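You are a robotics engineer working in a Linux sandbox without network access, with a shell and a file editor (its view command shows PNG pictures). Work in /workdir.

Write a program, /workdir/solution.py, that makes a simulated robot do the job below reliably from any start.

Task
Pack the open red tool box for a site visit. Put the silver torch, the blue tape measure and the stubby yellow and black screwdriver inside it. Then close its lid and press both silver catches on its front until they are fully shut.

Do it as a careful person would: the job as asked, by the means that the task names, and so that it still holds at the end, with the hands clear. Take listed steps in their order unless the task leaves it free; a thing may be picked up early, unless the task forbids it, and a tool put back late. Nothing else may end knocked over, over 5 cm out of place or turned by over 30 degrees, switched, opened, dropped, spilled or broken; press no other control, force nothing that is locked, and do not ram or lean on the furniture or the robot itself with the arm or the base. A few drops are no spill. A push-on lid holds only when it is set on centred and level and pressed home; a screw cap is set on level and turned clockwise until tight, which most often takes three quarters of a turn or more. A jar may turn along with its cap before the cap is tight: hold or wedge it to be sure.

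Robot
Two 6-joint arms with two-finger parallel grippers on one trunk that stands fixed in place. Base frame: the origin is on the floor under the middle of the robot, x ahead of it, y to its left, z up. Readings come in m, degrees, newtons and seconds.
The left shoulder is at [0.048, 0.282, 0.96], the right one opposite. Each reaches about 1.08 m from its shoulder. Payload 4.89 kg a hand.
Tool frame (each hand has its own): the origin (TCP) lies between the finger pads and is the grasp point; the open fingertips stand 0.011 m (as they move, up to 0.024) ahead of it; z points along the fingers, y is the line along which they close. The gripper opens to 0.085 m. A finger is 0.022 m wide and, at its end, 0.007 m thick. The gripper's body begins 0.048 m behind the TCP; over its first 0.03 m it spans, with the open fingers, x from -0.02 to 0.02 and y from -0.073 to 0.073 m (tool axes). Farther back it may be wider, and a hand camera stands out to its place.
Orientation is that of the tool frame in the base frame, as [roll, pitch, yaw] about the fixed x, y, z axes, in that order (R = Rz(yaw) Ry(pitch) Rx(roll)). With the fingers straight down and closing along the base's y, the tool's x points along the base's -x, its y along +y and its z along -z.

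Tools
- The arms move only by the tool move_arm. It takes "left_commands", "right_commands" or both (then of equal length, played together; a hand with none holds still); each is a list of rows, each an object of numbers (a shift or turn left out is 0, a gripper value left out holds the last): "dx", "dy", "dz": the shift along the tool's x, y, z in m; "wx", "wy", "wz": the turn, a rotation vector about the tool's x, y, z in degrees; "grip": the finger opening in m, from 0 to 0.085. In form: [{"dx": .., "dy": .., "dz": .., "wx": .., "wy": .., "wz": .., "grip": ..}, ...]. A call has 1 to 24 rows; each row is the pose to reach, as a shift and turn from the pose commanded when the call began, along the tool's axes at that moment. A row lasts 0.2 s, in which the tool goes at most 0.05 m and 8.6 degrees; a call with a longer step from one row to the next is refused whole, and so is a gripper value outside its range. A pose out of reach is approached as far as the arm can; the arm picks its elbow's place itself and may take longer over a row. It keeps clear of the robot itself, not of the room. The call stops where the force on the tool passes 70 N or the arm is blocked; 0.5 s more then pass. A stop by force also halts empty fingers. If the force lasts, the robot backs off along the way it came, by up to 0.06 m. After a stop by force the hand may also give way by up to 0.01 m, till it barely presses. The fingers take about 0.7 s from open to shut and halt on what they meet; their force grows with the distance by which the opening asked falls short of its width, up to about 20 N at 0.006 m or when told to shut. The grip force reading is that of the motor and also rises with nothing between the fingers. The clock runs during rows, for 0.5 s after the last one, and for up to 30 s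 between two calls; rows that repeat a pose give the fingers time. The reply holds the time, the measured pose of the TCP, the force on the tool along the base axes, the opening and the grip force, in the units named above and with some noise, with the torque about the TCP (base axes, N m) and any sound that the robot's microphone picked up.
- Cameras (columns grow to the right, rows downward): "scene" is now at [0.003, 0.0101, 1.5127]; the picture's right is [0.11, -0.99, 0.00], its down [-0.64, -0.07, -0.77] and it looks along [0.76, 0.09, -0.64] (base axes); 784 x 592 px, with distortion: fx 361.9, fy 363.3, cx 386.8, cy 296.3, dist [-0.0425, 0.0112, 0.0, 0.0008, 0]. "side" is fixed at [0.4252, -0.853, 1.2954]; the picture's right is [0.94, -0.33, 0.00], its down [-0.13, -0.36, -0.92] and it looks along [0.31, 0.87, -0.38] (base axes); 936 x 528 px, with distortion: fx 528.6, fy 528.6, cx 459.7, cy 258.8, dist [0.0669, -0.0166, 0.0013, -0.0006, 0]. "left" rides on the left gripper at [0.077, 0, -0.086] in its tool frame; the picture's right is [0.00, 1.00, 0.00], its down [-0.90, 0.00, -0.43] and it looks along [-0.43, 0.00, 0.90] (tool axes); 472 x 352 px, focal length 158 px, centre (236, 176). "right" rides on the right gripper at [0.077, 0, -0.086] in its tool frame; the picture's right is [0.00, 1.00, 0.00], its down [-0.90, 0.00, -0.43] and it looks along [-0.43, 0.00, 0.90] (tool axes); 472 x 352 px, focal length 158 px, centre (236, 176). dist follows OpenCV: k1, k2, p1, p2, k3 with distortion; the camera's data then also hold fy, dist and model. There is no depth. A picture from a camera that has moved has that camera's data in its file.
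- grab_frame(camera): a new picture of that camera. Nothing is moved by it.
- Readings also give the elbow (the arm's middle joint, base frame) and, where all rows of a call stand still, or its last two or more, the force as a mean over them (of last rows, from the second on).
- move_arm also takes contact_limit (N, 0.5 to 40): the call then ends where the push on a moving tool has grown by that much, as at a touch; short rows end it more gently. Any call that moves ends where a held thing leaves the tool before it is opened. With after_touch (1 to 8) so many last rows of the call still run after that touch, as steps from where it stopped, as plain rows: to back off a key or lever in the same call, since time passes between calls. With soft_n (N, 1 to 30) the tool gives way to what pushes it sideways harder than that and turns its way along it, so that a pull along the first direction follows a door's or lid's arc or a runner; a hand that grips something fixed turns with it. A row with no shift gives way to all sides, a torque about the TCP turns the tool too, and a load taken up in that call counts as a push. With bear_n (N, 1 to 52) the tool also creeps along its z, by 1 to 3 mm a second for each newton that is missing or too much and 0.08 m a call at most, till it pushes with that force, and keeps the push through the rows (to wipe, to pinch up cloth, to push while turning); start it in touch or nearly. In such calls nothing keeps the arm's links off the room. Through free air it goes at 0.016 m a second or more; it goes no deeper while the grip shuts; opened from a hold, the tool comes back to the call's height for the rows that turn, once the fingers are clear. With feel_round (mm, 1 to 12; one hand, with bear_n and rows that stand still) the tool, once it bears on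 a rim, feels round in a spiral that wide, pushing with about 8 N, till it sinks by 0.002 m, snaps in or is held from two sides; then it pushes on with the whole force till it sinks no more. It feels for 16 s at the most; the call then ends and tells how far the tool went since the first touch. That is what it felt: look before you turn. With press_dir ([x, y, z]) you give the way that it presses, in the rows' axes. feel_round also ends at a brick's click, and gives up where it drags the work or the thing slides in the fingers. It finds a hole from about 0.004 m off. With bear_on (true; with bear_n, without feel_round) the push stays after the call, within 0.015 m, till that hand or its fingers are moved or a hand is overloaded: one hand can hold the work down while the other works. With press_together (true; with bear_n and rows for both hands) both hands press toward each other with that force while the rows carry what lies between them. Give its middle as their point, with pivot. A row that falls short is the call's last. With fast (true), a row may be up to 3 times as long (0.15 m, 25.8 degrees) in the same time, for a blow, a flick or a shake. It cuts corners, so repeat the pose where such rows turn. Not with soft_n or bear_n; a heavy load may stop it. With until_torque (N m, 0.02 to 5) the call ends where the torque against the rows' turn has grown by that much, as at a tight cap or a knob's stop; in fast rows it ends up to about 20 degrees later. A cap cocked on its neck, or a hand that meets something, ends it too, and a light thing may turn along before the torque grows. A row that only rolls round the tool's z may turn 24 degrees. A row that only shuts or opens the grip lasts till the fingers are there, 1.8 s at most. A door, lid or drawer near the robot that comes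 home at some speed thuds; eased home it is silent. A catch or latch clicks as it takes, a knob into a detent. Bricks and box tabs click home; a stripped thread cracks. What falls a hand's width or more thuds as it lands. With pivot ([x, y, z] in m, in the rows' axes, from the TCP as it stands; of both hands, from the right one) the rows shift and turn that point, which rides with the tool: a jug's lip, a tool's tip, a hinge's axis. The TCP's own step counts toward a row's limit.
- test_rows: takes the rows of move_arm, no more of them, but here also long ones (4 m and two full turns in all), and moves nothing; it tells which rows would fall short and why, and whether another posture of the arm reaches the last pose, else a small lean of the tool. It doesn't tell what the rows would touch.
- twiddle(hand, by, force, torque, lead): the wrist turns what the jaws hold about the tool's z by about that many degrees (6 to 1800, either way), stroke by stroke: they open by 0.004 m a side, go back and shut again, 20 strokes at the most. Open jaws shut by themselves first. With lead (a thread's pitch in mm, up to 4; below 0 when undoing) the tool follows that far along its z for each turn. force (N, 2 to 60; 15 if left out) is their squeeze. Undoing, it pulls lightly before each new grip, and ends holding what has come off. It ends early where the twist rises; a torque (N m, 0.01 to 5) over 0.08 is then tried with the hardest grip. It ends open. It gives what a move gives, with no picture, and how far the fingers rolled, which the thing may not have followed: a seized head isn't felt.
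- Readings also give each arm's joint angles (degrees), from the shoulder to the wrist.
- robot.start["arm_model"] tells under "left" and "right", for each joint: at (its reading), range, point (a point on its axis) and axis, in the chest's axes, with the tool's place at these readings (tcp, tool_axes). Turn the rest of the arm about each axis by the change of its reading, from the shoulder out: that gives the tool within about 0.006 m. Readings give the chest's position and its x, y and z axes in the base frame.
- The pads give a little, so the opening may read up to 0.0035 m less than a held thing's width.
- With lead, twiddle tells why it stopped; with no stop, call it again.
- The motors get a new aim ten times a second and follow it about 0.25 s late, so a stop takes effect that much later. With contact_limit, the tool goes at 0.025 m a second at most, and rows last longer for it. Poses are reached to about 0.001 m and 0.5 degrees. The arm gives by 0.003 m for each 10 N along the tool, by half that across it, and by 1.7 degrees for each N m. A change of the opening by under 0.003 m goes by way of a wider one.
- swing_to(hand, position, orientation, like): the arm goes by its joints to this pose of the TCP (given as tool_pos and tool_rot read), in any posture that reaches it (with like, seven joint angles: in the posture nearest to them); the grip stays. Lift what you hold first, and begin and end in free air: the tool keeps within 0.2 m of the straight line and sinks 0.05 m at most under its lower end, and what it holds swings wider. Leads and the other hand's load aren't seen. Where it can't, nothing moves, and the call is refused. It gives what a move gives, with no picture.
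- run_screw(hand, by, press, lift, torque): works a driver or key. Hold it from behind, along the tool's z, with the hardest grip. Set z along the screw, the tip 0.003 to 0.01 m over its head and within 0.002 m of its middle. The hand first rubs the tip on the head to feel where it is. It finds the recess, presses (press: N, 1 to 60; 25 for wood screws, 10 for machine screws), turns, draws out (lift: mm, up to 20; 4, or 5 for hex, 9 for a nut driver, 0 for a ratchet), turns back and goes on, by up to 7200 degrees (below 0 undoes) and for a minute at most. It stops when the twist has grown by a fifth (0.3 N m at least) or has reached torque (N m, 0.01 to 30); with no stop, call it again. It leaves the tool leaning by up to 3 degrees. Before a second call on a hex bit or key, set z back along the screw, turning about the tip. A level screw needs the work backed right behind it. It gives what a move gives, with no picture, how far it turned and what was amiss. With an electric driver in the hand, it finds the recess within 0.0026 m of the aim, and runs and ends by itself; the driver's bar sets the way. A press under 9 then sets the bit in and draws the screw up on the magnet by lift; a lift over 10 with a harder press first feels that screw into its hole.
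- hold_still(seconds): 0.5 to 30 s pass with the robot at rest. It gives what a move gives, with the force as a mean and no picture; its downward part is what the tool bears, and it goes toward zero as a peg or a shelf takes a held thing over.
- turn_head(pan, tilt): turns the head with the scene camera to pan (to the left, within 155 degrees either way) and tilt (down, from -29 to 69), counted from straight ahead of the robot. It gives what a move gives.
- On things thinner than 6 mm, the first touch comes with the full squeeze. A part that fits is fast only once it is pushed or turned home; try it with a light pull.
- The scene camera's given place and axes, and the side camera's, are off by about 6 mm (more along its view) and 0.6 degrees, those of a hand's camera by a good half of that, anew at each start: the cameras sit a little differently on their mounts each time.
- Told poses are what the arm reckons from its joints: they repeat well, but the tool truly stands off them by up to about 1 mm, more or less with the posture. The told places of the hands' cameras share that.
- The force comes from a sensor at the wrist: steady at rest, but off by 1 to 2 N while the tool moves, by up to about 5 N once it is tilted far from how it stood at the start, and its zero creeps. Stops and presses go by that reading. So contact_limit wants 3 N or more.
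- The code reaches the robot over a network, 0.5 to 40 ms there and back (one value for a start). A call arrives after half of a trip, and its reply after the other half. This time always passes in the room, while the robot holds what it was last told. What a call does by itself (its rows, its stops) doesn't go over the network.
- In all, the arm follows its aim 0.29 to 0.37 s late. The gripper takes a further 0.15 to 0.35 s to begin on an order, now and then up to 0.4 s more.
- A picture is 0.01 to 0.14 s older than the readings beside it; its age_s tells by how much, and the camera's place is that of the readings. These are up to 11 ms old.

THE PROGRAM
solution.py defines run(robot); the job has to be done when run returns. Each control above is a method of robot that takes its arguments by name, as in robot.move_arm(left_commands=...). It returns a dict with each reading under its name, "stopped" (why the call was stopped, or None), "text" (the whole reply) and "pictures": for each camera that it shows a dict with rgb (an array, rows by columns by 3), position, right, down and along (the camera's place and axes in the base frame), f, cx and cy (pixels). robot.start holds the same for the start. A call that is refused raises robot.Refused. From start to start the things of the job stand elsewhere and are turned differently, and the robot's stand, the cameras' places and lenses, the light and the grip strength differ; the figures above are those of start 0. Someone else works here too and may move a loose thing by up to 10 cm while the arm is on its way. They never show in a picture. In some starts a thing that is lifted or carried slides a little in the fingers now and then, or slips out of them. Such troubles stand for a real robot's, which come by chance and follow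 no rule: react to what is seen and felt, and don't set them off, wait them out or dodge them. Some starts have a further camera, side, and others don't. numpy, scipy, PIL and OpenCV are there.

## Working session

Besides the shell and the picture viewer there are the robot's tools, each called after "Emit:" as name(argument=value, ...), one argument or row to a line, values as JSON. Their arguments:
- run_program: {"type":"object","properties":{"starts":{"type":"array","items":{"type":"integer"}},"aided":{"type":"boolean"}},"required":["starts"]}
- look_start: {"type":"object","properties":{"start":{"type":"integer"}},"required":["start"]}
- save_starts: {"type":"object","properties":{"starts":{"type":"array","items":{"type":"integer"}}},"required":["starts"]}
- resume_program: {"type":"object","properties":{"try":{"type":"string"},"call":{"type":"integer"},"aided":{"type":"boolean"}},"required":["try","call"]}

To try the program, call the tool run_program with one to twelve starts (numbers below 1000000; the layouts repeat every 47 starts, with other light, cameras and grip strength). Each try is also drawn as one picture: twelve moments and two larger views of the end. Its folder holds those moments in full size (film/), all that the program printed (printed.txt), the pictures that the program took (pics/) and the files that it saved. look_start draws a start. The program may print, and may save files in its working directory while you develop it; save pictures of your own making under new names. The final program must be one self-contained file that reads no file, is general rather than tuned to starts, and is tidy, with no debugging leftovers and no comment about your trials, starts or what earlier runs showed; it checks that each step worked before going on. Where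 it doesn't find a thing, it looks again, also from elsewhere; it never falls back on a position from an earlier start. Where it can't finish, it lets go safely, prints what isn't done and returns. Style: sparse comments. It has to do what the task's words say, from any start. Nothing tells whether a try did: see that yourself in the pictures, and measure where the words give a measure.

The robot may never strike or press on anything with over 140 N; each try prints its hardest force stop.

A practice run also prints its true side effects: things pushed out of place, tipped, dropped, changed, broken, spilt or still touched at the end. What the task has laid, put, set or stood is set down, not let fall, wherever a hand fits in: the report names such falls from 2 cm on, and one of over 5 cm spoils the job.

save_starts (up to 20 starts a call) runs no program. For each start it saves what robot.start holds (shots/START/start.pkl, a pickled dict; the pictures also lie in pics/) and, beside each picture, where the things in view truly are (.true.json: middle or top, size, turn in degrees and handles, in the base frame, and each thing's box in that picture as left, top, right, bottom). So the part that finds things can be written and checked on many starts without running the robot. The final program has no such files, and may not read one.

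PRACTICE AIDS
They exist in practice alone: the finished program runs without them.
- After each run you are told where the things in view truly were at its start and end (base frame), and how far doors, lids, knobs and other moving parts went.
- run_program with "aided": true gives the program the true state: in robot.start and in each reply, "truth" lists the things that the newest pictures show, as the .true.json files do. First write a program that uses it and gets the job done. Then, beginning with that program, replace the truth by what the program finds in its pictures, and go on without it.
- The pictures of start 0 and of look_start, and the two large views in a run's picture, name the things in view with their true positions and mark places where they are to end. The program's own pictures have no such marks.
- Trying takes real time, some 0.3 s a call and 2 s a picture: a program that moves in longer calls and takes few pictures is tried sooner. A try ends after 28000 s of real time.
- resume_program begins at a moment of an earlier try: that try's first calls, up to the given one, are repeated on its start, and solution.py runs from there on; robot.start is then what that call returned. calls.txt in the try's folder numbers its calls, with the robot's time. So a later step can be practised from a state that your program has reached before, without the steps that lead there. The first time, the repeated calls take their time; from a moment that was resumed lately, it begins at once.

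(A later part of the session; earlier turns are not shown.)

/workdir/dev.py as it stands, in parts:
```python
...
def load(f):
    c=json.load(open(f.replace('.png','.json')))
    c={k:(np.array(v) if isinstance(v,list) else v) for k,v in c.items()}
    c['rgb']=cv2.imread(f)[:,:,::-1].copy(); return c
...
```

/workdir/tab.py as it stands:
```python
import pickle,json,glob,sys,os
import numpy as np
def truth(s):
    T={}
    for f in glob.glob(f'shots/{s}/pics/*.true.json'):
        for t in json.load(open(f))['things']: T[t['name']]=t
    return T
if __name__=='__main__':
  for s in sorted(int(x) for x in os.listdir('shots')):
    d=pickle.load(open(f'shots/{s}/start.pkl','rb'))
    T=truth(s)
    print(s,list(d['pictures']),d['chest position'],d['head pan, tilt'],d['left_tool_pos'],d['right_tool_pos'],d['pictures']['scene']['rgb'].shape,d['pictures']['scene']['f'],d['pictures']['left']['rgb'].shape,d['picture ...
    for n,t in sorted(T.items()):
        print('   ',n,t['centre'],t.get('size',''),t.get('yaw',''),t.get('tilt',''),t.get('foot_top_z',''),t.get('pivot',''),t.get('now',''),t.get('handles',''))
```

Emit:
run_program(
  starts=[3013,3019,3027,3029,3031,3033,3037,3039,3041,3067,3085,3087],
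)

```text
start 3013: the program ran to its end; ended at 284 s after 131 calls; force stops 0; side effects: none; picture: runs/029_start3013/film.png
truly, at the start (base frame, m): torch middle [0.799, -0.259, 0.732], turned -176.0 degrees; tool box middle [0.853, 0.1, 0.777], turned -90.0 degrees; tape measure middle [0.841, -0.343, 0.743], turned 99.0 degrees; stubby screwdriver middle [0.773, 0.495, 0.726], turned -133.0 degrees; tool box lid middle [1.004, 0.1, 0.942], turned to 105.0 degrees (shut 0.0, open 105.0); left tool box catch middle [0.717, 0.22, 0.812], turned to 70.0 degrees (shut 0.0, open 70.0); right tool box catch middle [0.717, -0.02, 0.812], turned to 70.0 degrees (shut 0.0, open 70.0)
truly, at the end (base frame, m): torch middle [0.87, 0.101, 0.736], turned -105.0 degrees; tool box middle [0.853, 0.1, 0.777], turned -90.0 degrees; tape measure middle [0.903, -0.042, 0.747], turned -48.0 degrees; stubby screwdriver middle [0.829, 0.236, 0.73], turned 141.0 degrees; tool box lid middle [0.859, 0.1, 0.859], turned to -0.0 degrees (shut 0.0, open 105.0); left tool box catch middle [0.742, 0.22, 0.843], turned to 0.0 degrees (shut 0.0, open 70.0); right tool box catch middle [0.742, -0.02, 0.843], turned to 0.0 degrees (shut 0.0, open 70.0)
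truly, parts that move: tool box lid turns from 0 (shut) to 105 (open) degrees: 105 at the start, -0 to 105 on the way, -0 at the end; left tool box catch turns from 0 (shut) to 70 (open) degrees: 70 at the start, -0 to 70 on the way, 0 at the end; right tool box catch turns from 0 (shut) to 70 (open) degrees: 70 at the start, -0 to 70 on the way, 0 at the end; vice handle turns from 0 (shut) to -360 (open) degrees: -0.7 at the start, -0.7 to -0.7 on the way, -0.7 at the end; sliding vice jaw slides from -78 (shut) to 32 (open) mm: 0 at the start, 0 to 0 on the way, 0 at the end; spindle collet turns from 0 (shut) to 360 (open) degrees: 0 at the start, 0 to 0 on the way, 0 at the end; emergency stop button slides from 0 (shut) to 8 (open) mm: 0 at the start, 0 to 0 on the way, 0 at the end; speed dial turns from 0 (shut) to 260 (open) degrees: 0 at the start, 0 to 0 on the way, 0 at the end
Done.

start 3019: the program ran to its end; ended at 868 s after 289 calls; force stops 0; side effects: brush tipped; brush was pushed out of place; picture: runs/029_start3019/film.png
truly, at the start (base frame, m): torch middle [0.831, -0.259, 0.732], turned -5.0 degrees; tool box middle [0.807, -0.003, 0.777], turned -9.0 degrees; tape measure middle [0.88, -0.45, 0.743], turned -92.0 degrees; stubby screwdriver middle [0.851, 0.398, 0.726], turned -132.0 degrees; tool box lid middle [0.83, 0.146, 0.942], turned to 105.0 degrees (shut 0.0, open 105.0); left tool box catch middle [0.667, -0.119, 0.812], turned to 70.0 degrees (shut 0.0, open 70.0); right tool box catch middle [0.904, -0.156, 0.812], turned to 70.0 degrees (shut 0.0, open 70.0)
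truly, at the end (base frame, m): torch middle [0.812, 0.006, 0.736], turned -11.0 degrees; tool box middle [0.807, -0.003, 0.777], turned -9.0 degrees; tape measure middle [0.948, 0.013, 0.747], turned -136.0 degrees; stubby screwdriver middle [1.098, 0.503, 0.722], turned 55.0 degrees; tool box lid middle [0.83, 0.146, 0.942], turned to 105.0 degrees (shut 0.0, open 105.0); left tool box catch middle [0.667, -0.119, 0.812], turned to 70.0 degrees (shut 0.0, open 70.0); right tool box catch middle [0.904, -0.156, 0.812], turned to 70.0 degrees (shut 0.0, open 70.0)
truly, parts that move: tool box lid turns from 0 (shut) to 105 (open) degrees: 105 at the start, 105 to 105 on the way, 105 at the end; left tool box catch turns from 0 (shut) to 70 (open) degrees: 70 at the start, 70 to 70 on the way, 70 at the end; right tool box catch turns from 0 (shut) to 70 (open) degrees: 70 at the start, 70 to 70 on the way, 70 at the end; vice handle turns from 0 (shut) to -360 (open) degrees: -0.7 at the start, -0.7 to -0.7 on the way, -0.7 at the end; sliding vice jaw slides from -78 (shut) to 32 (open) mm: 0 at the start, 0 to 0 on the way, 0 at the end; spindle collet turns from 0 (shut) to 360 (open) degrees: 0 at the start, 0 to 0 on the way, 0 at the end; emergency stop button slides from 0 (shut) to 8 (open) mm: 0 at the start, 0 to 0 on the way, 0 at the end; speed dial turns from 0 (shut) to 260 (open) degrees: 0 at the start, 0 to 0 on the way, 0 at the end
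the screwdriver slipped out of the fingers
found no safe way to move the screwdriver
found no safe way to move the screwdriver
found no safe way to move the screwdriver
found no safe way to move the screwdriver
found no safe way to move the screwdriver
found no safe way to move the screwdriver
the fingers met something above the screwdriver
gave up on the screwdriver
Not done: pack the screwdriver, close the lid, shut catch 1, shut catch 2

start 3027: the program ran to its end; ended at 297 s after 133 calls; force stops 0; side effects: none; picture: runs/029_start3027/film.png
truly, at the start (base frame, m): torch middle [0.771, -0.492, 0.732], turned 72.0 degrees; tool box middle [0.753, 0.0, 0.777], turned -90.0 degrees; tape measure middle [0.64, -0.438, 0.743], turned 87.0 degrees; stubby screwdriver middle [0.757, 0.399, 0.726], turned 56.0 degrees; tool box lid middle [0.904, 0.0, 0.942], turned to 105.0 degrees (shut 0.0, open 105.0); left tool box catch middle [0.617, 0.12, 0.812], turned to 70.0 degrees (shut 0.0, open 70.0); right tool box catch middle [0.617, -0.12, 0.812], turned to 70.0 degrees (shut 0.0, open 70.0)
truly, at the end (base frame, m): torch middle [0.76, 0.0, 0.736], turned -118.0 degrees; tool box middle [0.754, 0.0, 0.777], turned -90.0 degrees; tape measure middle [0.796, -0.134, 0.747], turned 133.0 degrees; stubby screwdriver middle [0.738, 0.131, 0.73], turned 136.0 degrees; tool box lid middle [0.76, 0.0, 0.859], turned to -0.0 degrees (shut 0.0, open 105.0); left tool box catch middle [0.643, 0.12, 0.843], turned to 0.0 degrees (shut 0.0, open 70.0); right tool box catch middle [0.643, -0.12, 0.843], turned to 0.0 degrees (shut 0.0, open 70.0); emergency stop button middle [0.721, 0.668, 0.837], slid to 0.0 (shut 0.0, open 0.008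)
truly, parts that move: tool box lid turns from 0 (shut) to 105 (open) degrees: 105 at the start, -0 to 105 on the way, -0 at the end; left tool box catch turns from 0 (shut) to 70 (open) degrees: 70 at the start, 0 to 70 on the way, 0 at the end; right tool box catch turns from 0 (shut) to 70 (open) degrees: 70 at the start, 0 to 70 on the way, 0 at the end; emergency stop button slides from 0 (shut) to 8 (open) mm: 0 at the start, 0 to 0 on the way, 0 at the end; vice handle turns from 0 (shut) to -360 (open) degrees: -0.7 at the start, -0.7 to -0.7 on the way, -0.7 at the end; sliding vice jaw slides from -78 (shut) to 32 (open) mm: 0 at the start, 0 to 0 on the way, 0 at the end; spindle collet turns from 0 (shut) to 360 (open) degrees: 0 at the start, 0 to 0 on the way, 0 at the end; speed dial turns from 0 (shut) to 260 (open) degrees: 0 at the start, 0 to 0 on the way, 0 at the end
Done.

start 3029: the program ran to its end; ended at 280 s after 130 calls; force stops 0; side effects: none; picture: runs/029_start3029/film.png
truly, at the start (base frame, m): torch middle [0.669, -0.282, 0.732], turned -103.0 degrees; tool box middle [0.693, 0.043, 0.777], turned -85.0 degrees; tape measure middle [0.816, -0.339, 0.743], turned 57.0 degrees; stubby screwdriver middle [0.768, 0.368, 0.726], turned 119.0 degrees; tool box lid middle [0.843, 0.056, 0.942], turned to 105.0 degrees (shut 0.0, open 105.0); left tool box catch middle [0.547, 0.151, 0.812], turned to 70.0 degrees (shut 0.0, open 70.0); right tool box catch middle [0.568, -0.088, 0.812], turned to 70.0 degrees (shut 0.0, open 70.0)
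truly, at the end (base frame, m): torch middle [0.7, 0.04, 0.736], turned -114.0 degrees; tool box middle [0.693, 0.043, 0.777], turned -85.0 degrees; tape measure middle [0.75, -0.082, 0.747], turned -42.0 degrees; stubby screwdriver middle [0.672, 0.168, 0.73], turned -119.0 degrees; tool box lid middle [0.699, 0.044, 0.859], turned to -0.0 degrees (shut 0.0, open 105.0); left tool box catch middle [0.572, 0.153, 0.843], turned to 0.0 degrees (shut 0.0, open 70.0); right tool box catch middle [0.593, -0.086, 0.843], turned to 0.0 degrees (shut 0.0, open 70.0)
truly, parts that move: tool box lid turns from 0 (shut) to 105 (open) degrees: 105 at the start, -0 to 105 on the way, -0 at the end; left tool box catch turns from 0 (shut) to 70 (open) degrees: 70 at the start, -0 to 70 on the way, 0 at the end; right tool box catch turns from 0 (shut) to 70 (open) degrees: 70 at the start, 0 to 70 on the way, 0 at the end; vice handle turns from 0 (shut) to -360 (open) degrees: -0.7 at the start, -0.7 to -0.7 on the way, -0.7 at the end; emergency stop button slides from 0 (shut) to 8 (open) mm: 0 at the start, 0 to 0 on the way, 0 at the end; spindle collet turns from 0 (shut) to 360 (open) degrees: 0 at the start, 0 to 0 on the way, 0 at the end; speed dial turns from 0 (shut) to 260 (open) degrees: 0 at the start, 0 to 0 on the way, 0 at the end; sliding vice jaw slides from -78 (shut) to 32 (open) mm: 0 at the start, 0 to 0 on the way, 0 at the end
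Done.

start 3031: the program ran to its end; ended at 394 s after 188 calls; force stops 0; side effects: none; picture: runs/029_start3031/film.png
truly, at the start (base frame, m): torch middle [0.762, -0.453, 0.732], turned -102.0 degrees; tool box middle [0.706, -0.019, 0.777], turned 171.0 degrees; tape measure middle [0.586, -0.559, 0.743], turned -158.0 degrees; stubby screwdriver middle [0.601, 0.414, 0.726], turned -109.0 degrees; tool box lid middle [0.682, -0.168, 0.942], turned to 105.0 degrees (shut 0.0, open 105.0); left tool box catch middle [0.847, 0.096, 0.812], turned to 70.0 degrees (shut 0.0, open 70.0); right tool box catch middle [0.61, 0.134, 0.812], turned to 70.0 degrees (shut 0.0, open 70.0)
truly, at the end (base frame, m): torch middle [0.703, -0.026, 0.736], turned -161.0 degrees; tool box middle [0.706, -0.019, 0.777], turned 171.0 degrees; tape measure middle [0.841, -0.052, 0.747], turned -151.0 degrees; stubby screwdriver middle [0.575, 0.021, 0.73], turned 125.0 degrees; tool box lid middle [0.705, -0.025, 0.859], turned to -0.0 degrees (shut 0.0, open 105.0); left tool box catch middle [0.843, 0.071, 0.843], turned to 0.0 degrees (shut 0.0, open 70.0); right tool box catch middle [0.606, 0.11, 0.843], turned to 0.0 degrees (shut 0.0, open 70.0); emergency stop button middle [0.721, 0.668, 0.837], slid to 0.0 (shut 0.0, open 0.008)
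truly, parts that move: tool box lid turns from 0 (shut) to 105 (open) degrees: 105 at the start, -0 to 105 on the way, -0 at the end; left tool box catch turns from 0 (shut) to 70 (open) degrees: 70 at the start, -0 to 70 on the way, 0 at the end; right tool box catch turns from 0 (shut) to 70 (open) degrees: 70 at the start, -0 to 70 on the way, 0 at the end; emergency stop button slides from 0 (shut) to 8 (open) mm: 0 at the start, 0 to 0 on the way, 0 at the end; vice handle turns from 0 (shut) to -360 (open) degrees: -0.7 at the start, -0.7 to -0.7 on the way, -0.7 at the end; sliding vice jaw slides from -78 (shut) to 32 (open) mm: 0 at the start, 0 to 0 on the way, 0 at the end; spindle collet turns from 0 (shut) to 360 (open) degrees: 0 at the start, 0 to 0 on the way, 0 at the end; speed dial turns from 0 (shut) to 260 (open) degrees: 0 at the start, 0 to 0 on the way, 0 at the end
Done.

start 3033: the program ran to its end; ended at 331 s after 157 calls; force stops 0; side effects: none; picture: runs/029_start3033/film.png
truly, at the start (base frame, m): torch middle [0.756, -0.295, 0.732], turned -154.0 degrees; tool box middle [0.695, 0.017, 0.777], turned 94.0 degrees; tape measure middle [0.824, -0.472, 0.743], turned 0.0 degrees; stubby screwdriver middle [0.852, 0.397, 0.726], turned -76.0 degrees; tool box lid middle [0.544, 0.007, 0.942], turned to 105.0 degrees (shut 0.0, open 105.0); left tool box catch middle [0.839, -0.093, 0.812], turned to 70.0 degrees (shut 0.0, open 70.0); right tool box catch middle [0.822, 0.147, 0.812], turned to 70.0 degrees (shut 0.0, open 70.0)
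truly, at the end (base frame, m): torch middle [0.666, -0.001, 0.736], turned -71.0 degrees; tool box middle [0.694, 0.018, 0.777], turned 94.0 degrees; tape measure middle [0.711, -0.128, 0.747], turned 50.0 degrees; stubby screwdriver middle [0.667, 0.151, 0.73], turned 52.0 degrees; tool box lid middle [0.688, 0.017, 0.859], turned to -0.0 degrees (shut 0.0, open 105.0); left tool box catch middle [0.814, -0.094, 0.843], turned to 0.0 degrees (shut 0.0, open 70.0); right tool box catch middle [0.795, 0.146, 0.843], turned to 0.0 degrees (shut 0.0, open 70.0)
truly, parts that move: tool box lid turns from 0 (shut) to 105 (open) degrees: 105 at the start, -0 to 105 on the way, -0 at the end; left tool box catch turns from 0 (shut) to 70 (open) degrees: 70 at the start, -0 to 70 on the way, 0 at the end; right tool box catch turns from 0 (shut) to 70 (open) degrees: 70 at the start, -0 to 70 on the way, 0 at the end; vice handle turns from 0 (shut) to -360 (open) degrees: -0.7 at the start, -0.7 to -0.7 on the way, -0.7 at the end; sliding vice jaw slides from -78 (shut) to 32 (open) mm: 0 at the start, 0 to 0 on the way, 0 at the end; emergency stop button slides from 0 (shut) to 8 (open) mm: 0 at the start, 0 to 0 on the way, 0 at the end; spindle collet turns from 0 (shut) to 360 (open) degrees: 0 at the start, 0 to 0 on the way, 0 at the end; speed dial turns from 0 (shut) to 260 (open) degrees: 0 at the start, 0 to 0 on the way, 0 at the end
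the grip missed the screwdriver
Done.

start 3037: the program ran to its end; ended at 468 s after 212 calls; force stops 0; side effects: none; picture: runs/029_start3037/film.png
truly, at the start (base frame, m): torch middle [0.753, -0.224, 0.732], turned -155.0 degrees; tool box middle [0.821, 0.106, 0.777], turned 11.0 degrees; tape measure middle [0.871, -0.435, 0.743], turned 3.0 degrees; stubby screwdriver middle [0.727, 0.443, 0.726], turned 141.0 degrees; tool box lid middle [0.791, 0.254, 0.942], turned to 105.0 degrees (shut 0.0, open 105.0); left tool box catch middle [0.731, -0.051, 0.812], turned to 70.0 degrees (shut 0.0, open 70.0); right tool box catch middle [0.966, -0.003, 0.812], turned to 70.0 degrees (shut 0.0, open 70.0)
truly, at the end (base frame, m): torch middle [0.822, 0.114, 0.736], turned -160.0 degrees; tool box middle [0.821, 0.106, 0.777], turned 11.0 degrees; tape measure middle [0.675, 0.115, 0.747], turned -36.0 degrees; stubby screwdriver middle [0.944, 0.089, 0.73], turned -21.0 degrees; tool box lid middle [0.82, 0.112, 0.859], turned to -0.0 degrees (shut 0.0, open 105.0); left tool box catch middle [0.726, -0.027, 0.843], turned to 0.0 degrees (shut 0.0, open 70.0); right tool box catch middle [0.961, 0.021, 0.843], turned to 0.0 degrees (shut 0.0, open 70.0)
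truly, parts that move: tool box lid turns from 0 (shut) to 105 (open) degrees: 105 at the start, -0 to 105 on the way, -0 at the end; left tool box catch turns from 0 (shut) to 70 (open) degrees: 70 at the start, -0 to 70 on the way, 0 at the end; right tool box catch turns from 0 (shut) to 70 (open) degrees: 70 at the start, -0 to 70 on the way, 0 at the end; vice handle turns from 0 (shut) to -360 (open) degrees: -0.7 at the start, -0.7 to -0.7 on the way, -0.7 at the end; sliding vice jaw slides from -78 (shut) to 32 (open) mm: 0 at the start, 0 to 0 on the way, 0 at the end; spindle collet turns from 0 (shut) to 360 (open) degrees: 0 at the start, 0 to 0 on the way, 0 at the end; emergency stop button slides from 0 (shut) to 8 (open) mm: 0 at the start, 0 to 0 on the way, 0 at the end; speed dial turns from 0 (shut) to 260 (open) degrees: 0 at the start, 0 to 0 on the way, 0 at the end
the grip missed the screwdriver
the screwdriver slipped out of the fingers
Done.

start 3039: the program ran to its end; ended at 390 s after 185 calls; force stops 0; side effects: none; picture: runs/029_start3039/film.png
truly, at the start (base frame, m): torch middle [0.774, -0.348, 0.732], turned -41.0 degrees; tool box middle [0.758, 0.031, 0.777], turned 179.0 degrees; tape measure middle [0.662, -0.224, 0.743], turned -98.0 degrees; stubby screwdriver middle [0.781, 0.192, 0.726], turned -19.0 degrees; tool box lid middle [0.756, -0.12, 0.942], turned to 105.0 degrees (shut 0.0, open 105.0); left tool box catch middle [0.88, 0.165, 0.812], turned to 70.0 degrees (shut 0.0, open 70.0); right tool box catch middle [0.64, 0.168, 0.812], turned to 70.0 degrees (shut 0.0, open 70.0)
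truly, at the end (base frame, m): torch middle [0.756, 0.028, 0.736], turned 30.0 degrees; tool box middle [0.758, 0.027, 0.777], turned 179.0 degrees; tape measure middle [0.889, -0.002, 0.747], turned 133.0 degrees; stubby screwdriver middle [0.63, 0.063, 0.73], turned 137.0 degrees; tool box lid middle [0.758, 0.021, 0.859], turned to -0.0 degrees (shut 0.0, open 105.0); left tool box catch middle [0.88, 0.136, 0.843], turned to 0.0 degrees (shut 0.0, open 70.0); right tool box catch middle [0.64, 0.141, 0.843], turned to 0.0 degrees (shut 0.0, open 70.0)
truly, parts that move: tool box lid turns from 0 (shut) to 105 (open) degrees: 105 at the start, -0 to 105 on the way, -0 at the end; left tool box catch turns from 0 (shut) to 70 (open) degrees: 70 at the start, -0 to 70 on the way, 0 at the end; right tool box catch turns from 0 (shut) to 70 (open) degrees: 70 at the start, -0 to 70 on the way, 0 at the end; vice handle turns from 0 (shut) to -360 (open) degrees: -0.7 at the start, -0.7 to -0.7 on the way, -0.7 at the end; sliding vice jaw slides from -78 (shut) to 32 (open) mm: 0 at the start, 0 to 0 on the way, 0 at the end; emergency stop button slides from 0 (shut) to 8 (open) mm: 0 at the start, 0 to 0 on the way, 0 at the end; spindle collet turns from 0 (shut) to 360 (open) degrees: 0 at the start, 0 to 0 on the way, 0 at the end; speed dial turns from 0 (shut) to 260 (open) degrees: 0 at the start, 0 to 0 on the way, 0 at the end
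Done.

start 3041: the program ran to its end; ended at 294 s after 133 calls; force stops 0; side effects: none; picture: runs/029_start3041/film.png
truly, at the start (base frame, m): torch middle [0.792, -0.379, 0.732], turned 94.0 degrees; tool box middle [0.736, -0.035, 0.777], turned -89.0 degrees; tape measure middle [0.638, -0.381, 0.743], turned 97.0 degrees; stubby screwdriver middle [0.775, 0.52, 0.726], turned -71.0 degrees; tool box lid middle [0.887, -0.031, 0.942], turned to 105.0 degrees (shut 0.0, open 105.0); left tool box catch middle [0.597, 0.081, 0.812], turned to 70.0 degrees (shut 0.0, open 70.0); right tool box catch middle [0.603, -0.159, 0.812], turned to 70.0 degrees (shut 0.0, open 70.0)
truly, at the end (base frame, m): torch middle [0.743, -0.033, 0.736], turned 115.0 degrees; tool box middle [0.736, -0.035, 0.777], turned -89.0 degrees; tape measure middle [0.746, -0.167, 0.747], turned 129.0 degrees; stubby screwdriver middle [0.785, 0.103, 0.73], turned 52.0 degrees; tool box lid middle [0.742, -0.035, 0.859], turned to -0.0 degrees (shut 0.0, open 105.0); left tool box catch middle [0.622, 0.082, 0.843], turned to 0.0 degrees (shut 0.0, open 70.0); right tool box catch middle [0.628, -0.158, 0.843], turned to 0.0 degrees (shut 0.0, open 70.0)
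truly, parts that move: tool box lid turns from 0 (shut) to 105 (open) degrees: 105 at the start, -0 to 105 on the way, -0 at the end; left tool box catch turns from 0 (shut) to 70 (open) degrees: 70 at the start, 0 to 70 on the way, 0 at the end; right tool box catch turns from 0 (shut) to 70 (open) degrees: 70 at the start, -0 to 70 on the way, 0 at the end; vice handle turns from 0 (shut) to -360 (open) degrees: -0.7 at the start, -0.7 to -0.7 on the way, -0.7 at the end; sliding vice jaw slides from -78 (shut) to 32 (open) mm: 0 at the start, 0 to 0 on the way, 0 at the end; emergency stop button slides from 0 (shut) to 8 (open) mm: 0 at the start, 0 to 0 on the way, 0 at the end; speed dial turns from 0 (shut) to 260 (open) degrees: 0 at the start, 0 to 0 on the way, 0 at the end; run switch turns from 0 (shut) to 70 (open) degrees: 0 at the start, 0 to 0 on the way, 0 at the end
Done.

start 3067: the program ran to its end; ended at 569 s after 272 calls; force stops 0; side effects: none; picture: runs/029_start3067/film.png
truly, at the start (base frame, m): torch middle [0.704, -0.279, 0.732], turned 58.0 degrees; tool box middle [0.814, 0.028, 0.777], turned 171.0 degrees; tape measure middle [0.797, -0.423, 0.743], turned 65.0 degrees; stubby screwdriver middle [0.83, 0.36, 0.726], turned 79.0 degrees; tool box lid middle [0.789, -0.121, 0.942], turned to 105.0 degrees (shut 0.0, open 105.0); left tool box catch middle [0.955, 0.142, 0.812], turned to 70.0 degrees (shut 0.0, open 70.0); right tool box catch middle [0.718, 0.182, 0.812], turned to 70.0 degrees (shut 0.0, open 70.0)
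truly, at the end (base frame, m): torch middle [0.809, 0.021, 0.736], turned -51.0 degrees; tool box middle [0.814, 0.028, 0.777], turned 171.0 degrees; tape measure middle [0.942, -0.003, 0.73], turned 92.0 degrees; stubby screwdriver middle [0.689, 0.053, 0.73], turned 129.0 degrees; tool box lid middle [0.813, 0.022, 0.859], turned to -0.0 degrees (shut 0.0, open 105.0); left tool box catch middle [0.951, 0.118, 0.843], turned to 0.0 degrees (shut 0.0, open 70.0); right tool box catch middle [0.714, 0.157, 0.843], turned to 0.0 degrees (shut 0.0, open 70.0)
truly, parts that move: tool box lid turns from 0 (shut) to 105 (open) degrees: 105 at the start, -0 to 105 on the way, -0 at the end; left tool box catch turns from 0 (shut) to 70 (open) degrees: 70 at the start, -0 to 70 on the way, 0 at the end; right tool box catch turns from 0 (shut) to 70 (open) degrees: 70 at the start, -0 to 70 on the way, 0 at the end; vice handle turns from 0 (shut) to -360 (open) degrees: -0.7 at the start, -0.7 to -0.7 on the way, -0.7 at the end; emergency stop button slides from 0 (shut) to 8 (open) mm: 0 at the start, 0 to 0 on the way, 0 at the end; spindle collet turns from 0 (shut) to 360 (open) degrees: 0 at the start, 0 to 0 on the way, 0 at the end; speed dial turns from 0 (shut) to 260 (open) degrees: 0 at the start, 0 to 0 on the way, 0 at the end; run switch turns from 0 (shut) to 70 (open) degrees: 0 at the start, 0 to 0 on the way, 0 at the end
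found no safe way to move the torch
found no safe way to move the torch
the tape measure slipped out of the fingers
the grip missed the tape measure
the torch slipped out of the fingers
Done.

start 3085: the program ran to its end; ended at 277 s after 129 calls; force stops 0; side effects: none; picture: runs/029_start3085/film.png
truly, at the start (base frame, m): torch middle [0.69, -0.289, 0.732], turned 68.0 degrees; tool box middle [0.731, 0.08, 0.777], turned -104.0 degrees; tape measure middle [0.797, -0.327, 0.743], turned -176.0 degrees; stubby screwdriver middle [0.707, 0.528, 0.726], turned 99.0 degrees; tool box lid middle [0.878, 0.043, 0.942], turned to 105.0 degrees (shut 0.0, open 105.0); left tool box catch middle [0.628, 0.229, 0.812], turned to 70.0 degrees (shut 0.0, open 70.0); right tool box catch middle [0.57, -0.004, 0.812], turned to 70.0 degrees (shut 0.0, open 70.0)
truly, at the end (base frame, m): torch middle [0.723, 0.08, 0.736], turned 101.0 degrees; tool box middle [0.731, 0.08, 0.777], turned -104.0 degrees; tape measure middle [0.692, -0.048, 0.747], turned 107.0 degrees; stubby screwdriver middle [0.801, 0.195, 0.73], turned 35.0 degrees; tool box lid middle [0.737, 0.078, 0.859], turned to -0.0 degrees (shut 0.0, open 105.0); left tool box catch middle [0.652, 0.223, 0.843], turned to 0.0 degrees (shut 0.0, open 70.0); right tool box catch middle [0.594, -0.01, 0.843], turned to 0.0 degrees (shut 0.0, open 70.0)
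truly, parts that move: tool box lid turns from 0 (shut) to 105 (open) degrees: 105 at the start, -0 to 105 on the way, -0 at the end; left tool box catch turns from 0 (shut) to 70 (open) degrees: 70 at the start, -0 to 70 on the way, 0 at the end; right tool box catch turns from 0 (shut) to 70 (open) degrees: 70 at the start, -0 to 70 on the way, 0 at the end; vice handle turns from 0 (shut) to -360 (open) degrees: -0.7 at the start, -0.7 to -0.7 on the way, -0.7 at the end; sliding vice jaw slides from -78 (shut) to 32 (open) mm: 0 at the start, 0 to 0 on the way, 0 at the end; emergency stop button slides from 0 (shut) to 8 (open) mm: 0 at the start, 0 to 0 on the way, 0 at the end; speed dial turns from 0 (shut) to 260 (open) degrees: 0 at the start, 0 to 0 on the way, 0 at the end; run switch turns from 0 (shut) to 70 (open) degrees: 0 at the start, 0 to 0 on the way, 0 at the end
Done.

start 3087: the program ran to its end; ended at 309 s after 149 calls; force stops 0; side effects: none; picture: runs/029_start3087/film.png
truly, at the start (base frame, m): torch middle [0.817, -0.321, 0.732], turned -163.0 degrees; tool box middle [0.746, -0.037, 0.777], turned -83.0 degrees; tape measure middle [0.809, -0.434, 0.743], turned 38.0 degrees; stubby screwdriver middle [0.869, 0.449, 0.726], turned 31.0 degrees; tool box lid middle [0.896, -0.018, 0.942], turned to 105.0 degrees (shut 0.0, open 105.0); left tool box catch middle [0.596, 0.065, 0.812], turned to 70.0 degrees (shut 0.0, open 70.0); right tool box catch middle [0.626, -0.173, 0.812], turned to 70.0 degrees (shut 0.0, open 70.0)
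truly, at the end (base frame, m): torch middle [0.768, -0.032, 0.736], turned -60.0 degrees; tool box middle [0.746, -0.037, 0.777], turned -83.0 degrees; tape measure middle [0.744, -0.169, 0.747], turned 51.0 degrees; stubby screwdriver middle [0.772, 0.105, 0.73], turned 41.0 degrees; tool box lid middle [0.752, -0.036, 0.859], turned to -0.0 degrees (shut 0.0, open 105.0); left tool box catch middle [0.621, 0.068, 0.843], turned to 0.0 degrees (shut 0.0, open 70.0); right tool box catch middle [0.651, -0.17, 0.843], turned to 0.0 degrees (shut 0.0, open 70.0)
truly, parts that move: tool box lid turns from 0 (shut) to 105 (open) degrees: 105 at the start, -0 to 105 on the way, -0 at the end; left tool box catch turns from 0 (shut) to 70 (open) degrees: 70 at the start, 0 to 70 on the way, 0 at the end; right tool box catch turns from 0 (shut) to 70 (open) degrees: 70 at the start, -0 to 70 on the way, 0 at the end; vice handle turns from 0 (shut) to -360 (open) degrees: -0.7 at the start, -0.7 to -0.7 on the way, -0.7 at the end; emergency stop button slides from 0 (shut) to 8 (open) mm: 0 at the start, 0 to 0 on the way, 0 at the end; speed dial turns from 0 (shut) to 260 (open) degrees: 0 at the start, 0 to 0 on the way, 0 at the end; run switch turns from 0 (shut) to 70 (open) degrees: 0 at the start, 0 to 0 on the way, 0 at the end; spindle collet turns from 0 (shut) to 360 (open) degrees: 0 at the start, 0 to 0 on the way, 0 at the end
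the torch has moved
Done.
```

View /workdir/runs/029_start3019/film.png

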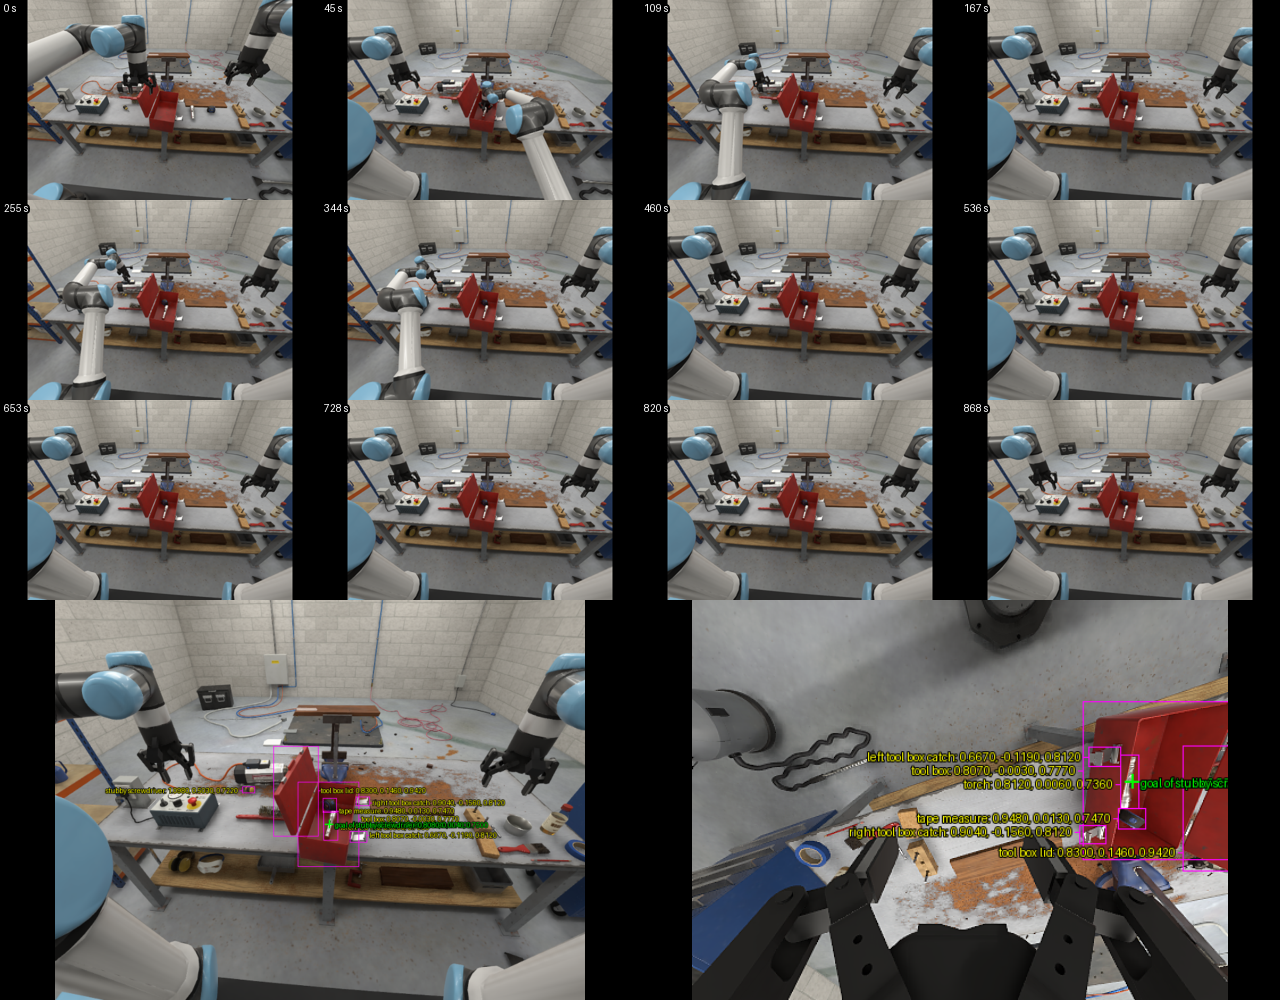

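```bash
cd /workdir && ls runs/029_start3019 runs/029_start3019/film && ls runs/029_start3019/pics | grep png | tr '\n' ' ' && head -c 1500 runs/029_start3019/calls.txt; cat rep.py; cat lib.py; cat mont.py
```

```text
runs/029_start3019:
calls.txt
film
film.png
pics
printed.txt
solution.py

runs/029_start3019/film:
00_0s.png
01_45s.png
02_109s.png
03_167s.png
04_255s.png
05_344s.png
06_460s.png
07_536s.png
08_653s.png
09_728s.png
10_820s.png
11_868s.png
000_left.png 000_right.png 000_scene.png 000_side.png 003_scene.png 004_left.png 005_right.png 008_right.png 010_right.png 012_right.png 013_scene.png 017_right.png 024_scene.png 025_right.png 032_right.png 036_right.png 038_right.png 040_right.png 041_scene.png 045_right.png 052_scene.png 053_right.png 060_right.png 064_left.png 066_left.png 069_left.png 070_scene.png 073_scene.png 074_left.png 075_right.png 079_left.png 089_left.png 091_left.png 094_left.png 095_scene.png 097_scene.png 098_left.png 099_right.png 102_right.png 104_right.png 106_right.png 107_scene.png 109_right.png 111_right.png 113_right.png 114_scene.png 118_left.png 120_left.png 122_left.png 123_scene.png 126_right.png 129_right.png 131_right.png 132_scene.png 135_left.png 137_left.png 140_left.png 141_scene.png 144_right.png 146_right.png 149_right.png 150_scene.png 152_right.png 154_right.png 156_right.png 157_scene.png 160_left.png 162_left.png 165_left.png 166_scene.png 169_right.png 171_right.png 173_right.png 174_scene.png 177_left.png 179_left.png 181_left.png 182_scene.png 184_left.png 186_left.png 188_left.png 189_scene.png 192_scene.png 193_left.png 194_right.png 195_scene.png 196_left.png 197_right.png 199_left.png 201_left.png 203_left.png 204_scene.png 206_scene.png 207_left.png 208_right.png 209_scene.png 210_left.png 211_right.png 213_left.png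 215_left.png 217_left.png 218_scene.png 220_scene.png 221_left.png 222_right.png 223_scene.png 224_left.png 225_right.png 226_scene.png 227_left.png 228_right.png 229_scene.png 230_left.png 231_right.png 233_left.png 235_left.png 237_left.png 238_scene.png 240_scene.png 241_left.png 242_right.png 243_scene.png 244_left.png 245_right.png 246_scene.png 247_left.png 248_right.png 249_scene.png 250_left.png 251_right.png 253_left.png 255_left.png 257_left.png 258_scene.png 260_scene.png 261_left.png 262_right.png 263_scene.png 264_left.png 265_right.png 266_scene.png 267_left.png 268_right.png 269_scene.png 270_left.png 271_right.png 273_left.png 275_left.png 277_left.png 278_scene.png 280_scene.png 281_left.png 282_right.png 283_scene.png 284_left.png 285_right.png 286_scene.png 287_left.png 288_right.png 289_scene.png 290_left.png 291_right.png 293_left.png 295_left.png 297_left.png 298_scene.png 300_scene.png 301_left.png 302_right.png 303_scene.png 304_left.png 305_right.png 306_scene.png 307_left.png 308_right.png 311_left.png 1 2.7 s move_arm
2 4.5 s move_arm
3 4.5 s grab_frame
4 4.6 s grab_frame
5 4.6 s grab_frame
6 11.6 s move_arm
7 11.7 s grab_frame
8 12.9 s move_arm
9 12.9 s grab_frame
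10 14.2 s move_arm
11 14.2 s grab_frame
12 14.2 s grab_frame
13 25.5 s move_arm
14 27.1 s move_arm
15 27.2 s grab_frame
16 31.5 s move_arm
17 33.3 s move_arm
18 34.9 s move_arm
19 38.1 s move_arm
20 38.2 s grab_frame
21 38.2 s grab_frame
22 44.7 s move_arm
23 47.7 s move_arm
24 49.3 s move_arm
25 51.3 s move_arm
26 51.4 s grab_frame
27 55.8 s move_arm
28 57.6 s move_arm
29 57.6 s grab_frame
30 58.8 s move_arm
31 58.9 s grab_frame
32 60.2 s move_arm
33 60.2 s grab_frame
34 60.3 s grab_frame
35 70.3 s move_arm
36 72.0 s move_arm
37 72.0 s grab_frame
38 76.2 s move_arm
39 78.0 s move_arm
40 79.7 s move_arm
41 84.5 s move_arm
42 84.5 s grab_frame
43 84.6 s grab_frame
44 91.0 s move_arm
45 93.8 s move_arm
46 95.4 s move_arm
47 97.4 s move_arm
48 97.5 s grab_frame
49 103.0 s move_arm
50 106.4 s move_arm
51 106.5 s grab_frame
52 107.7 s move_arm
53 107.7 s grab_frame
54 109.1 s move_arm
55 109.1 s grab_frame
56 109.2 s grab_frame
57 125.3 s move_arm
58 125.3 s grab_frame
59 125.4 s grab_frame
60 125.4 s grab_frame
61 135.0 s move_arm
62 139.8 s move_arm
63 139.8 s grab_frame
64 144.2 s move_arm
65 146.0 s move_arm
66 147.8 s move_arm
67 151.2 s move_arm
68 152.4 s move_arm
69 156.4 s move_arm
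70 158.7 s move_arm
71 158.7 s grab_frame
72 159.9 s move_arm
73 159.9 s grab_frame
74 161.2 s move_arm
75 161.2 s grab_frame
76"""Offline replay of an unaided run's pictures: groups(run) -> job, list of (files, views)."""
from lib import *
cam=lambda f:f.split('_')[-1][:-4]
num=lambda f:int(os.path.basename(f)[:3])
def put(arm,f,gap):
    if f is None: tcp,axes,_=arm.links(arm.rest)
    else:
        p=load(f); C=np.column_stack([p[k] for k in ('right','down','along')])
        axes=C@frame((-0.43,0,0.9),(-0.9,0,-0.43)).T; tcp=np.array(p['position'])-axes@HAND_CAMERA
    po=arm.solve(tcp,axes)[0]
    arm.reply={f'{arm.side}_tool_pos':tcp,f'{arm.side}_tool_rot':Rotation.from_matrix(axes).as_euler('xyz',degrees=True),f'{arm.side}_finger_gap':gap,
      f'{arm.side}_elbow':arm.base+arm.UPPER*(turn(UP,po[0])@turn(LEFT,po[1]))[:,2]}
def groups(run):
    F=[x for x in sorted(glob.glob(f'runs/{run}/pics/*.png')) if '/000_' not in x]; G=[]
    for i,f in enumerate(F):
        if cam(f)!='scene': continue
        if i>=3 and num(F[i-1])==num(f)-1 and num(F[i-2])==num(f)-3: G.append(F[i-3:i+1])
        elif i+2<len(F) and num(F[i+2])==num(f)+2 and cam(F[i+1])=='left' and cam(F[i+2])=='right': G.append(F[i:i+3])
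        else: G.append(F[i:i+2])
    return G
def views(j,g):
    for arm in j.arms:
        mine=[f for f in g if cam(f)==arm.side]; put(arm,mine[-1] if mine else None,0.085 if len(g)>2 else 0.04)
    V=[]
    for f in g:
        for arm in j.arms:
            if cam(f)==arm.side: put(arm,f,arm.gap)
        V.append(View(cam(f),load(f),j.mounts,np.vstack([a.body() for a in j.arms])))
    return V
def last_look(run,layout,target,packed):
    j,_=start_job(layout); j.box=None; j.things={}; G=groups(run); c=f'/tmp/rep_{run}.pkl'
    if not os.path.exists(c):
        for g in G[:12]: j.find_box(views(j,g))
        pickle.dump((j.box.pose,j.mounts.error,j.mounts.trust),open(c,'wb'))
    p,j.mounts.error,j.mounts.trust=pickle.load(open(c,'rb')); j.box=ToolBox(p)
    for n,(x,y,yaw) in packed.items(): j.things[n]=Thing(SHAPES[n][0],np.array([x,y,BENCH]),yaw); j.packed.add(n)
    W=views(j,[g for g in G if len(g)==3][-1]); j.wide_views=lambda:W
    for g in [g for g in G if len(g)==4][-3:]:
        V=views(j,g); j.close_views=lambda t:V[:3]; j.view=lambda c:V[3]
        print('seen',j.look_at(np.array([*target,BENCH])),{n:(t.shape.height,t.spot*1e3,round(t.yaw)) for n,t in j.things.items() if n not in packed})
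    return j,V
CASES={'a':('026_start2095',27,(1.019,0.233),{'torch':(0.801,0.045,33),'tape measure':(0.674,0.036,-139)}),
       'b':('026_start2029',8,(0.905,-0.395),{'torch':(0.758,0.108,48),'screwdriver':(0.876,0.166,-130)})}
import sys,os,time,pickle,json,glob,build
from tab import truth
from mont import mont
from dev import load
exec(build.src())
np.set_printoptions(precision=2,suppress=True,linewidth=220)
def true_box(T):
    a=np.array(T['left tool box catch']['pivot']);b=np.array(T['right tool box catch']['pivot']);h=np.array(T['tool box lid']['pivot'])
    f=(a+b)/2-h; l=b-a; yaw=np.degrees(np.angle(complex(*f[:2])+complex(*l[:2])*-1j))
    c=(a+b)/2*0.103/0.212+h*0.109/0.212
    return np.array([c[0],c[1],yaw])
class FR:
    def __init__(s,d): s.start=d
NAMES={'torch':'torch','tape measure':'tape measure','screwdriver':'stubby screwdriver'}
def start_job(s):
    d=pickle.load(open(f'shots/{s}/start.pkl','rb')); T=truth(s); j=Job(FR(d)); j.box=ToolBox(true_box(T))
    j.things={n:Thing(SHAPES[n][0],np.array([*T[t]['centre'][:2],BENCH]),T[t]['yaw']) for n,t in NAMES.items()}
    B=np.vstack([a.body() for a in j.arms]); V=[View(n,d['pictures'][n],j.mounts,B) for n in CAMERAS]
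    j.edge=bench_edge(V[0])
    return j,V
def run_data(run):
    f=[x for x in sorted(glob.glob(f'/workdir/runs/{run}/pics/*.png')) if '/000_' not in x]
    M=pickle.load(open(f'/workdir/runs/{run}/meta.pkl','rb'))
    assert len(f)==len(M),(len(f),len(M))
    for m,x in zip(M,f): m['file']=x
    return M
def mview(m,mounts=None):
    if mounts is None: mounts=Mounts(); mounts.error=m['mounts']
    return View(m['cam'],load(m['file']),mounts,m['balls'])
def triples(M):
    I=[i for i,m in enumerate(M) if 'close_views' in m['who']]
    return [I[k:k+3] for k in range(0,len(I)-2,3)]
import cv2,sys,numpy as np,os
def mont(files,out,cols=3,scale=1.0,crop=None):
    ims=[]
    for f in files:
        im=cv2.imread(f) if isinstance(f,str) else f
        if crop: im=im[crop[1]:crop[3],crop[0]:crop[2]]
        im=cv2.resize(im,None,fx=scale,fy=scale,interpolation=cv2.INTER_CUBIC if scale>1 else cv2.INTER_AREA)
        if isinstance(f,str): cv2.putText(im,os.path.basename(f)[:-4],(5,16),0,0.5,(0,255,0),1)
        ims.append(im)
    h=max(i.shape[0] for i in ims); w=max(i.shape[1] for i in ims)
    ims=[cv2.copyMakeBorder(i,0,h-i.shape[0],0,w-i.shape[1],0) for i in ims]
    while len(ims)%cols: ims.append(ims[0]*0)
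    cv2.imwrite(out,np.vstack([np.hstack(ims[i:i+cols]) for i in range(0,len(ims),cols)]),[1,92])
if __name__=='__main__':
    mont(sys.argv[3:],'v/a.jpg',int(sys.argv[1]),float(sys.argv[2]))
```

```bash
cd /workdir && P=runs/029_start3019/pics; python3 mont.py 3 1.0 $P/064_left.png $P/069_left.png $P/079_left.png $P/089_left.png $P/094_left.png $P/135_left.png $P/177_left.png $P/184_left.png $P/311_left.png; python3 -c "
import json
for n in ('064','079','089','311'):
    print(n,json.load(open('$P/'+n+'_left.json')))
"
```

```text
064 {'position': [0.8483, 0.4161, 1.0442], 'right': [-0.6043, 0.7956, -0.0428], 'down': [0.757, 0.5901, 0.2805], 'along': [0.2484, 0.1372, -0.9589], 'f': 157.6, 'cx': 236.0, 'cy': 176.0, 'age_s': 0.048}
079 {'position': [0.8902, 0.4433, 0.9223], 'right': [0.7232, -0.6903, 0.0169], 'down': [-0.6727, -0.6989, 0.2431], 'along': [-0.1561, -0.1871, -0.9699], 'f': 157.6, 'cx': 236.0, 'cy': 176.0, 'age_s': 0.043}
089 {'position': [0.8576, 0.2884, 1.0474], 'right': [-0.5861, 0.7887, -0.1853], 'down': [0.746, 0.6146, 0.2563], 'along': [0.3161, 0.0119, -0.9487], 'f': 157.6, 'cx': 236.0, 'cy': 176.0, 'age_s': 0.025}
311 {'position': [1.0522, 0.47, 0.923], 'right': [0.431, -0.8995, 0.0713], 'down': [-0.8816, -0.4366, -0.179], 'along': [0.1921, 0.0142, -0.9812], 'f': 157.6, 'cx': 236.0, 'cy': 176.0, 'age_s': 0.034}
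```

View /workdir/v/a.jpg

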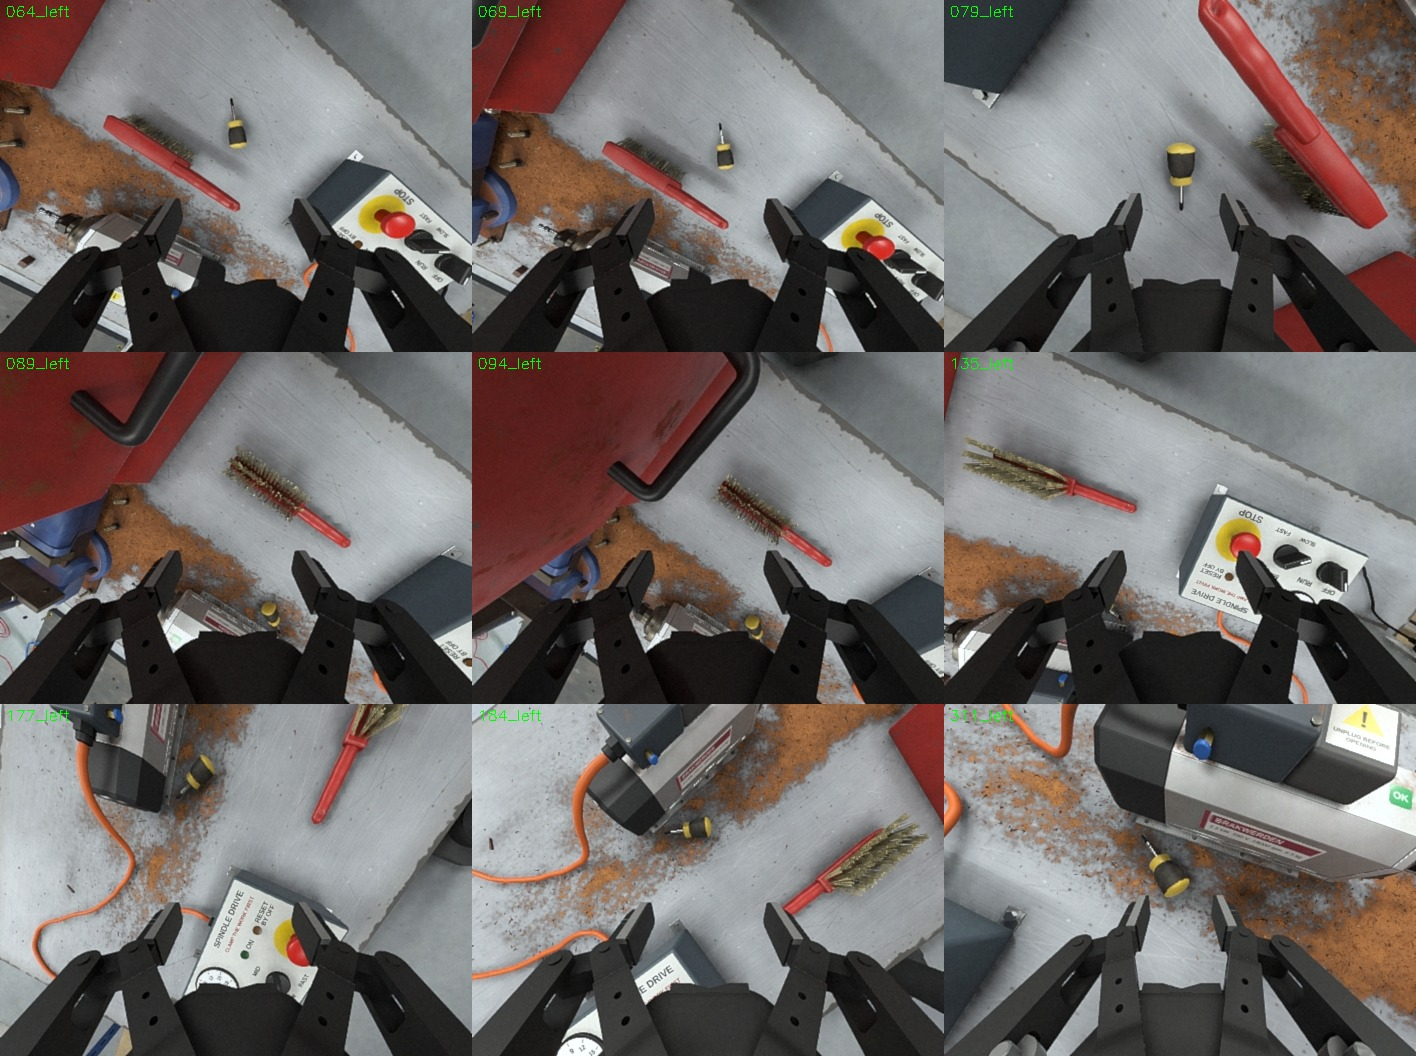

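```bash
cd /workdir && cat src/z_stub.py; cat twhen.py; cat > solution.py <<'E'
def run(robot):
    print(robot.start["text"][:900])
    for c in ("scene", "side", "left"):
        try:
            r = robot.grab_frame(camera=c)
            for t in r.get("truth", []):
                if "screw" in t["name"] or "brush" in t["name"]:
                    print(c, t["name"], t.get("centre"))
        except Exception as e:
            print(c, e)
E
```

```text
SURE=0.5
def find_things(views, name, box, low, high):
    t=TRUTH.get({'screwdriver':'stubby screwdriver'}.get(name,name))
    if not t or t['centre'][2]<0.7 or np.any(np.array(t['centre'][:2])<np.array(low)-.02) or np.any(np.array(t['centre'][:2])>high): return []
    sh=SHAPES[name][-1 if t.get('tilt',0)>45 else 0]
    return [(1.0,Thing(sh,np.array([*t['centre'][:2],BENCH]),t['yaw']))]
def raised_points(views): return np.zeros((0,3))
def bare_bench(views, edge):
    b=ToolBox(_true_box())
    return lambda p: np.minimum(np.minimum(p[...,0]-edge-0.03,0.86-p[...,0]),b.red_parts()[0].distance(p))
import sys,glob,cv2,numpy as np
from lib import *
prev=None
for f in sorted(glob.glob(f'runs/{sys.argv[1]}/pics/*_scene.png'))[-8:]:
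    v=View('scene',load(f),Mounts())
    r=max((search_box([v],lid,float(sys.argv[2])) for lid in (0,105)),key=lambda r:r[0])
    print(f[-13:],round(r[0],2),r[1].lid,r[1].pose*(1e3,1e3,1))
```

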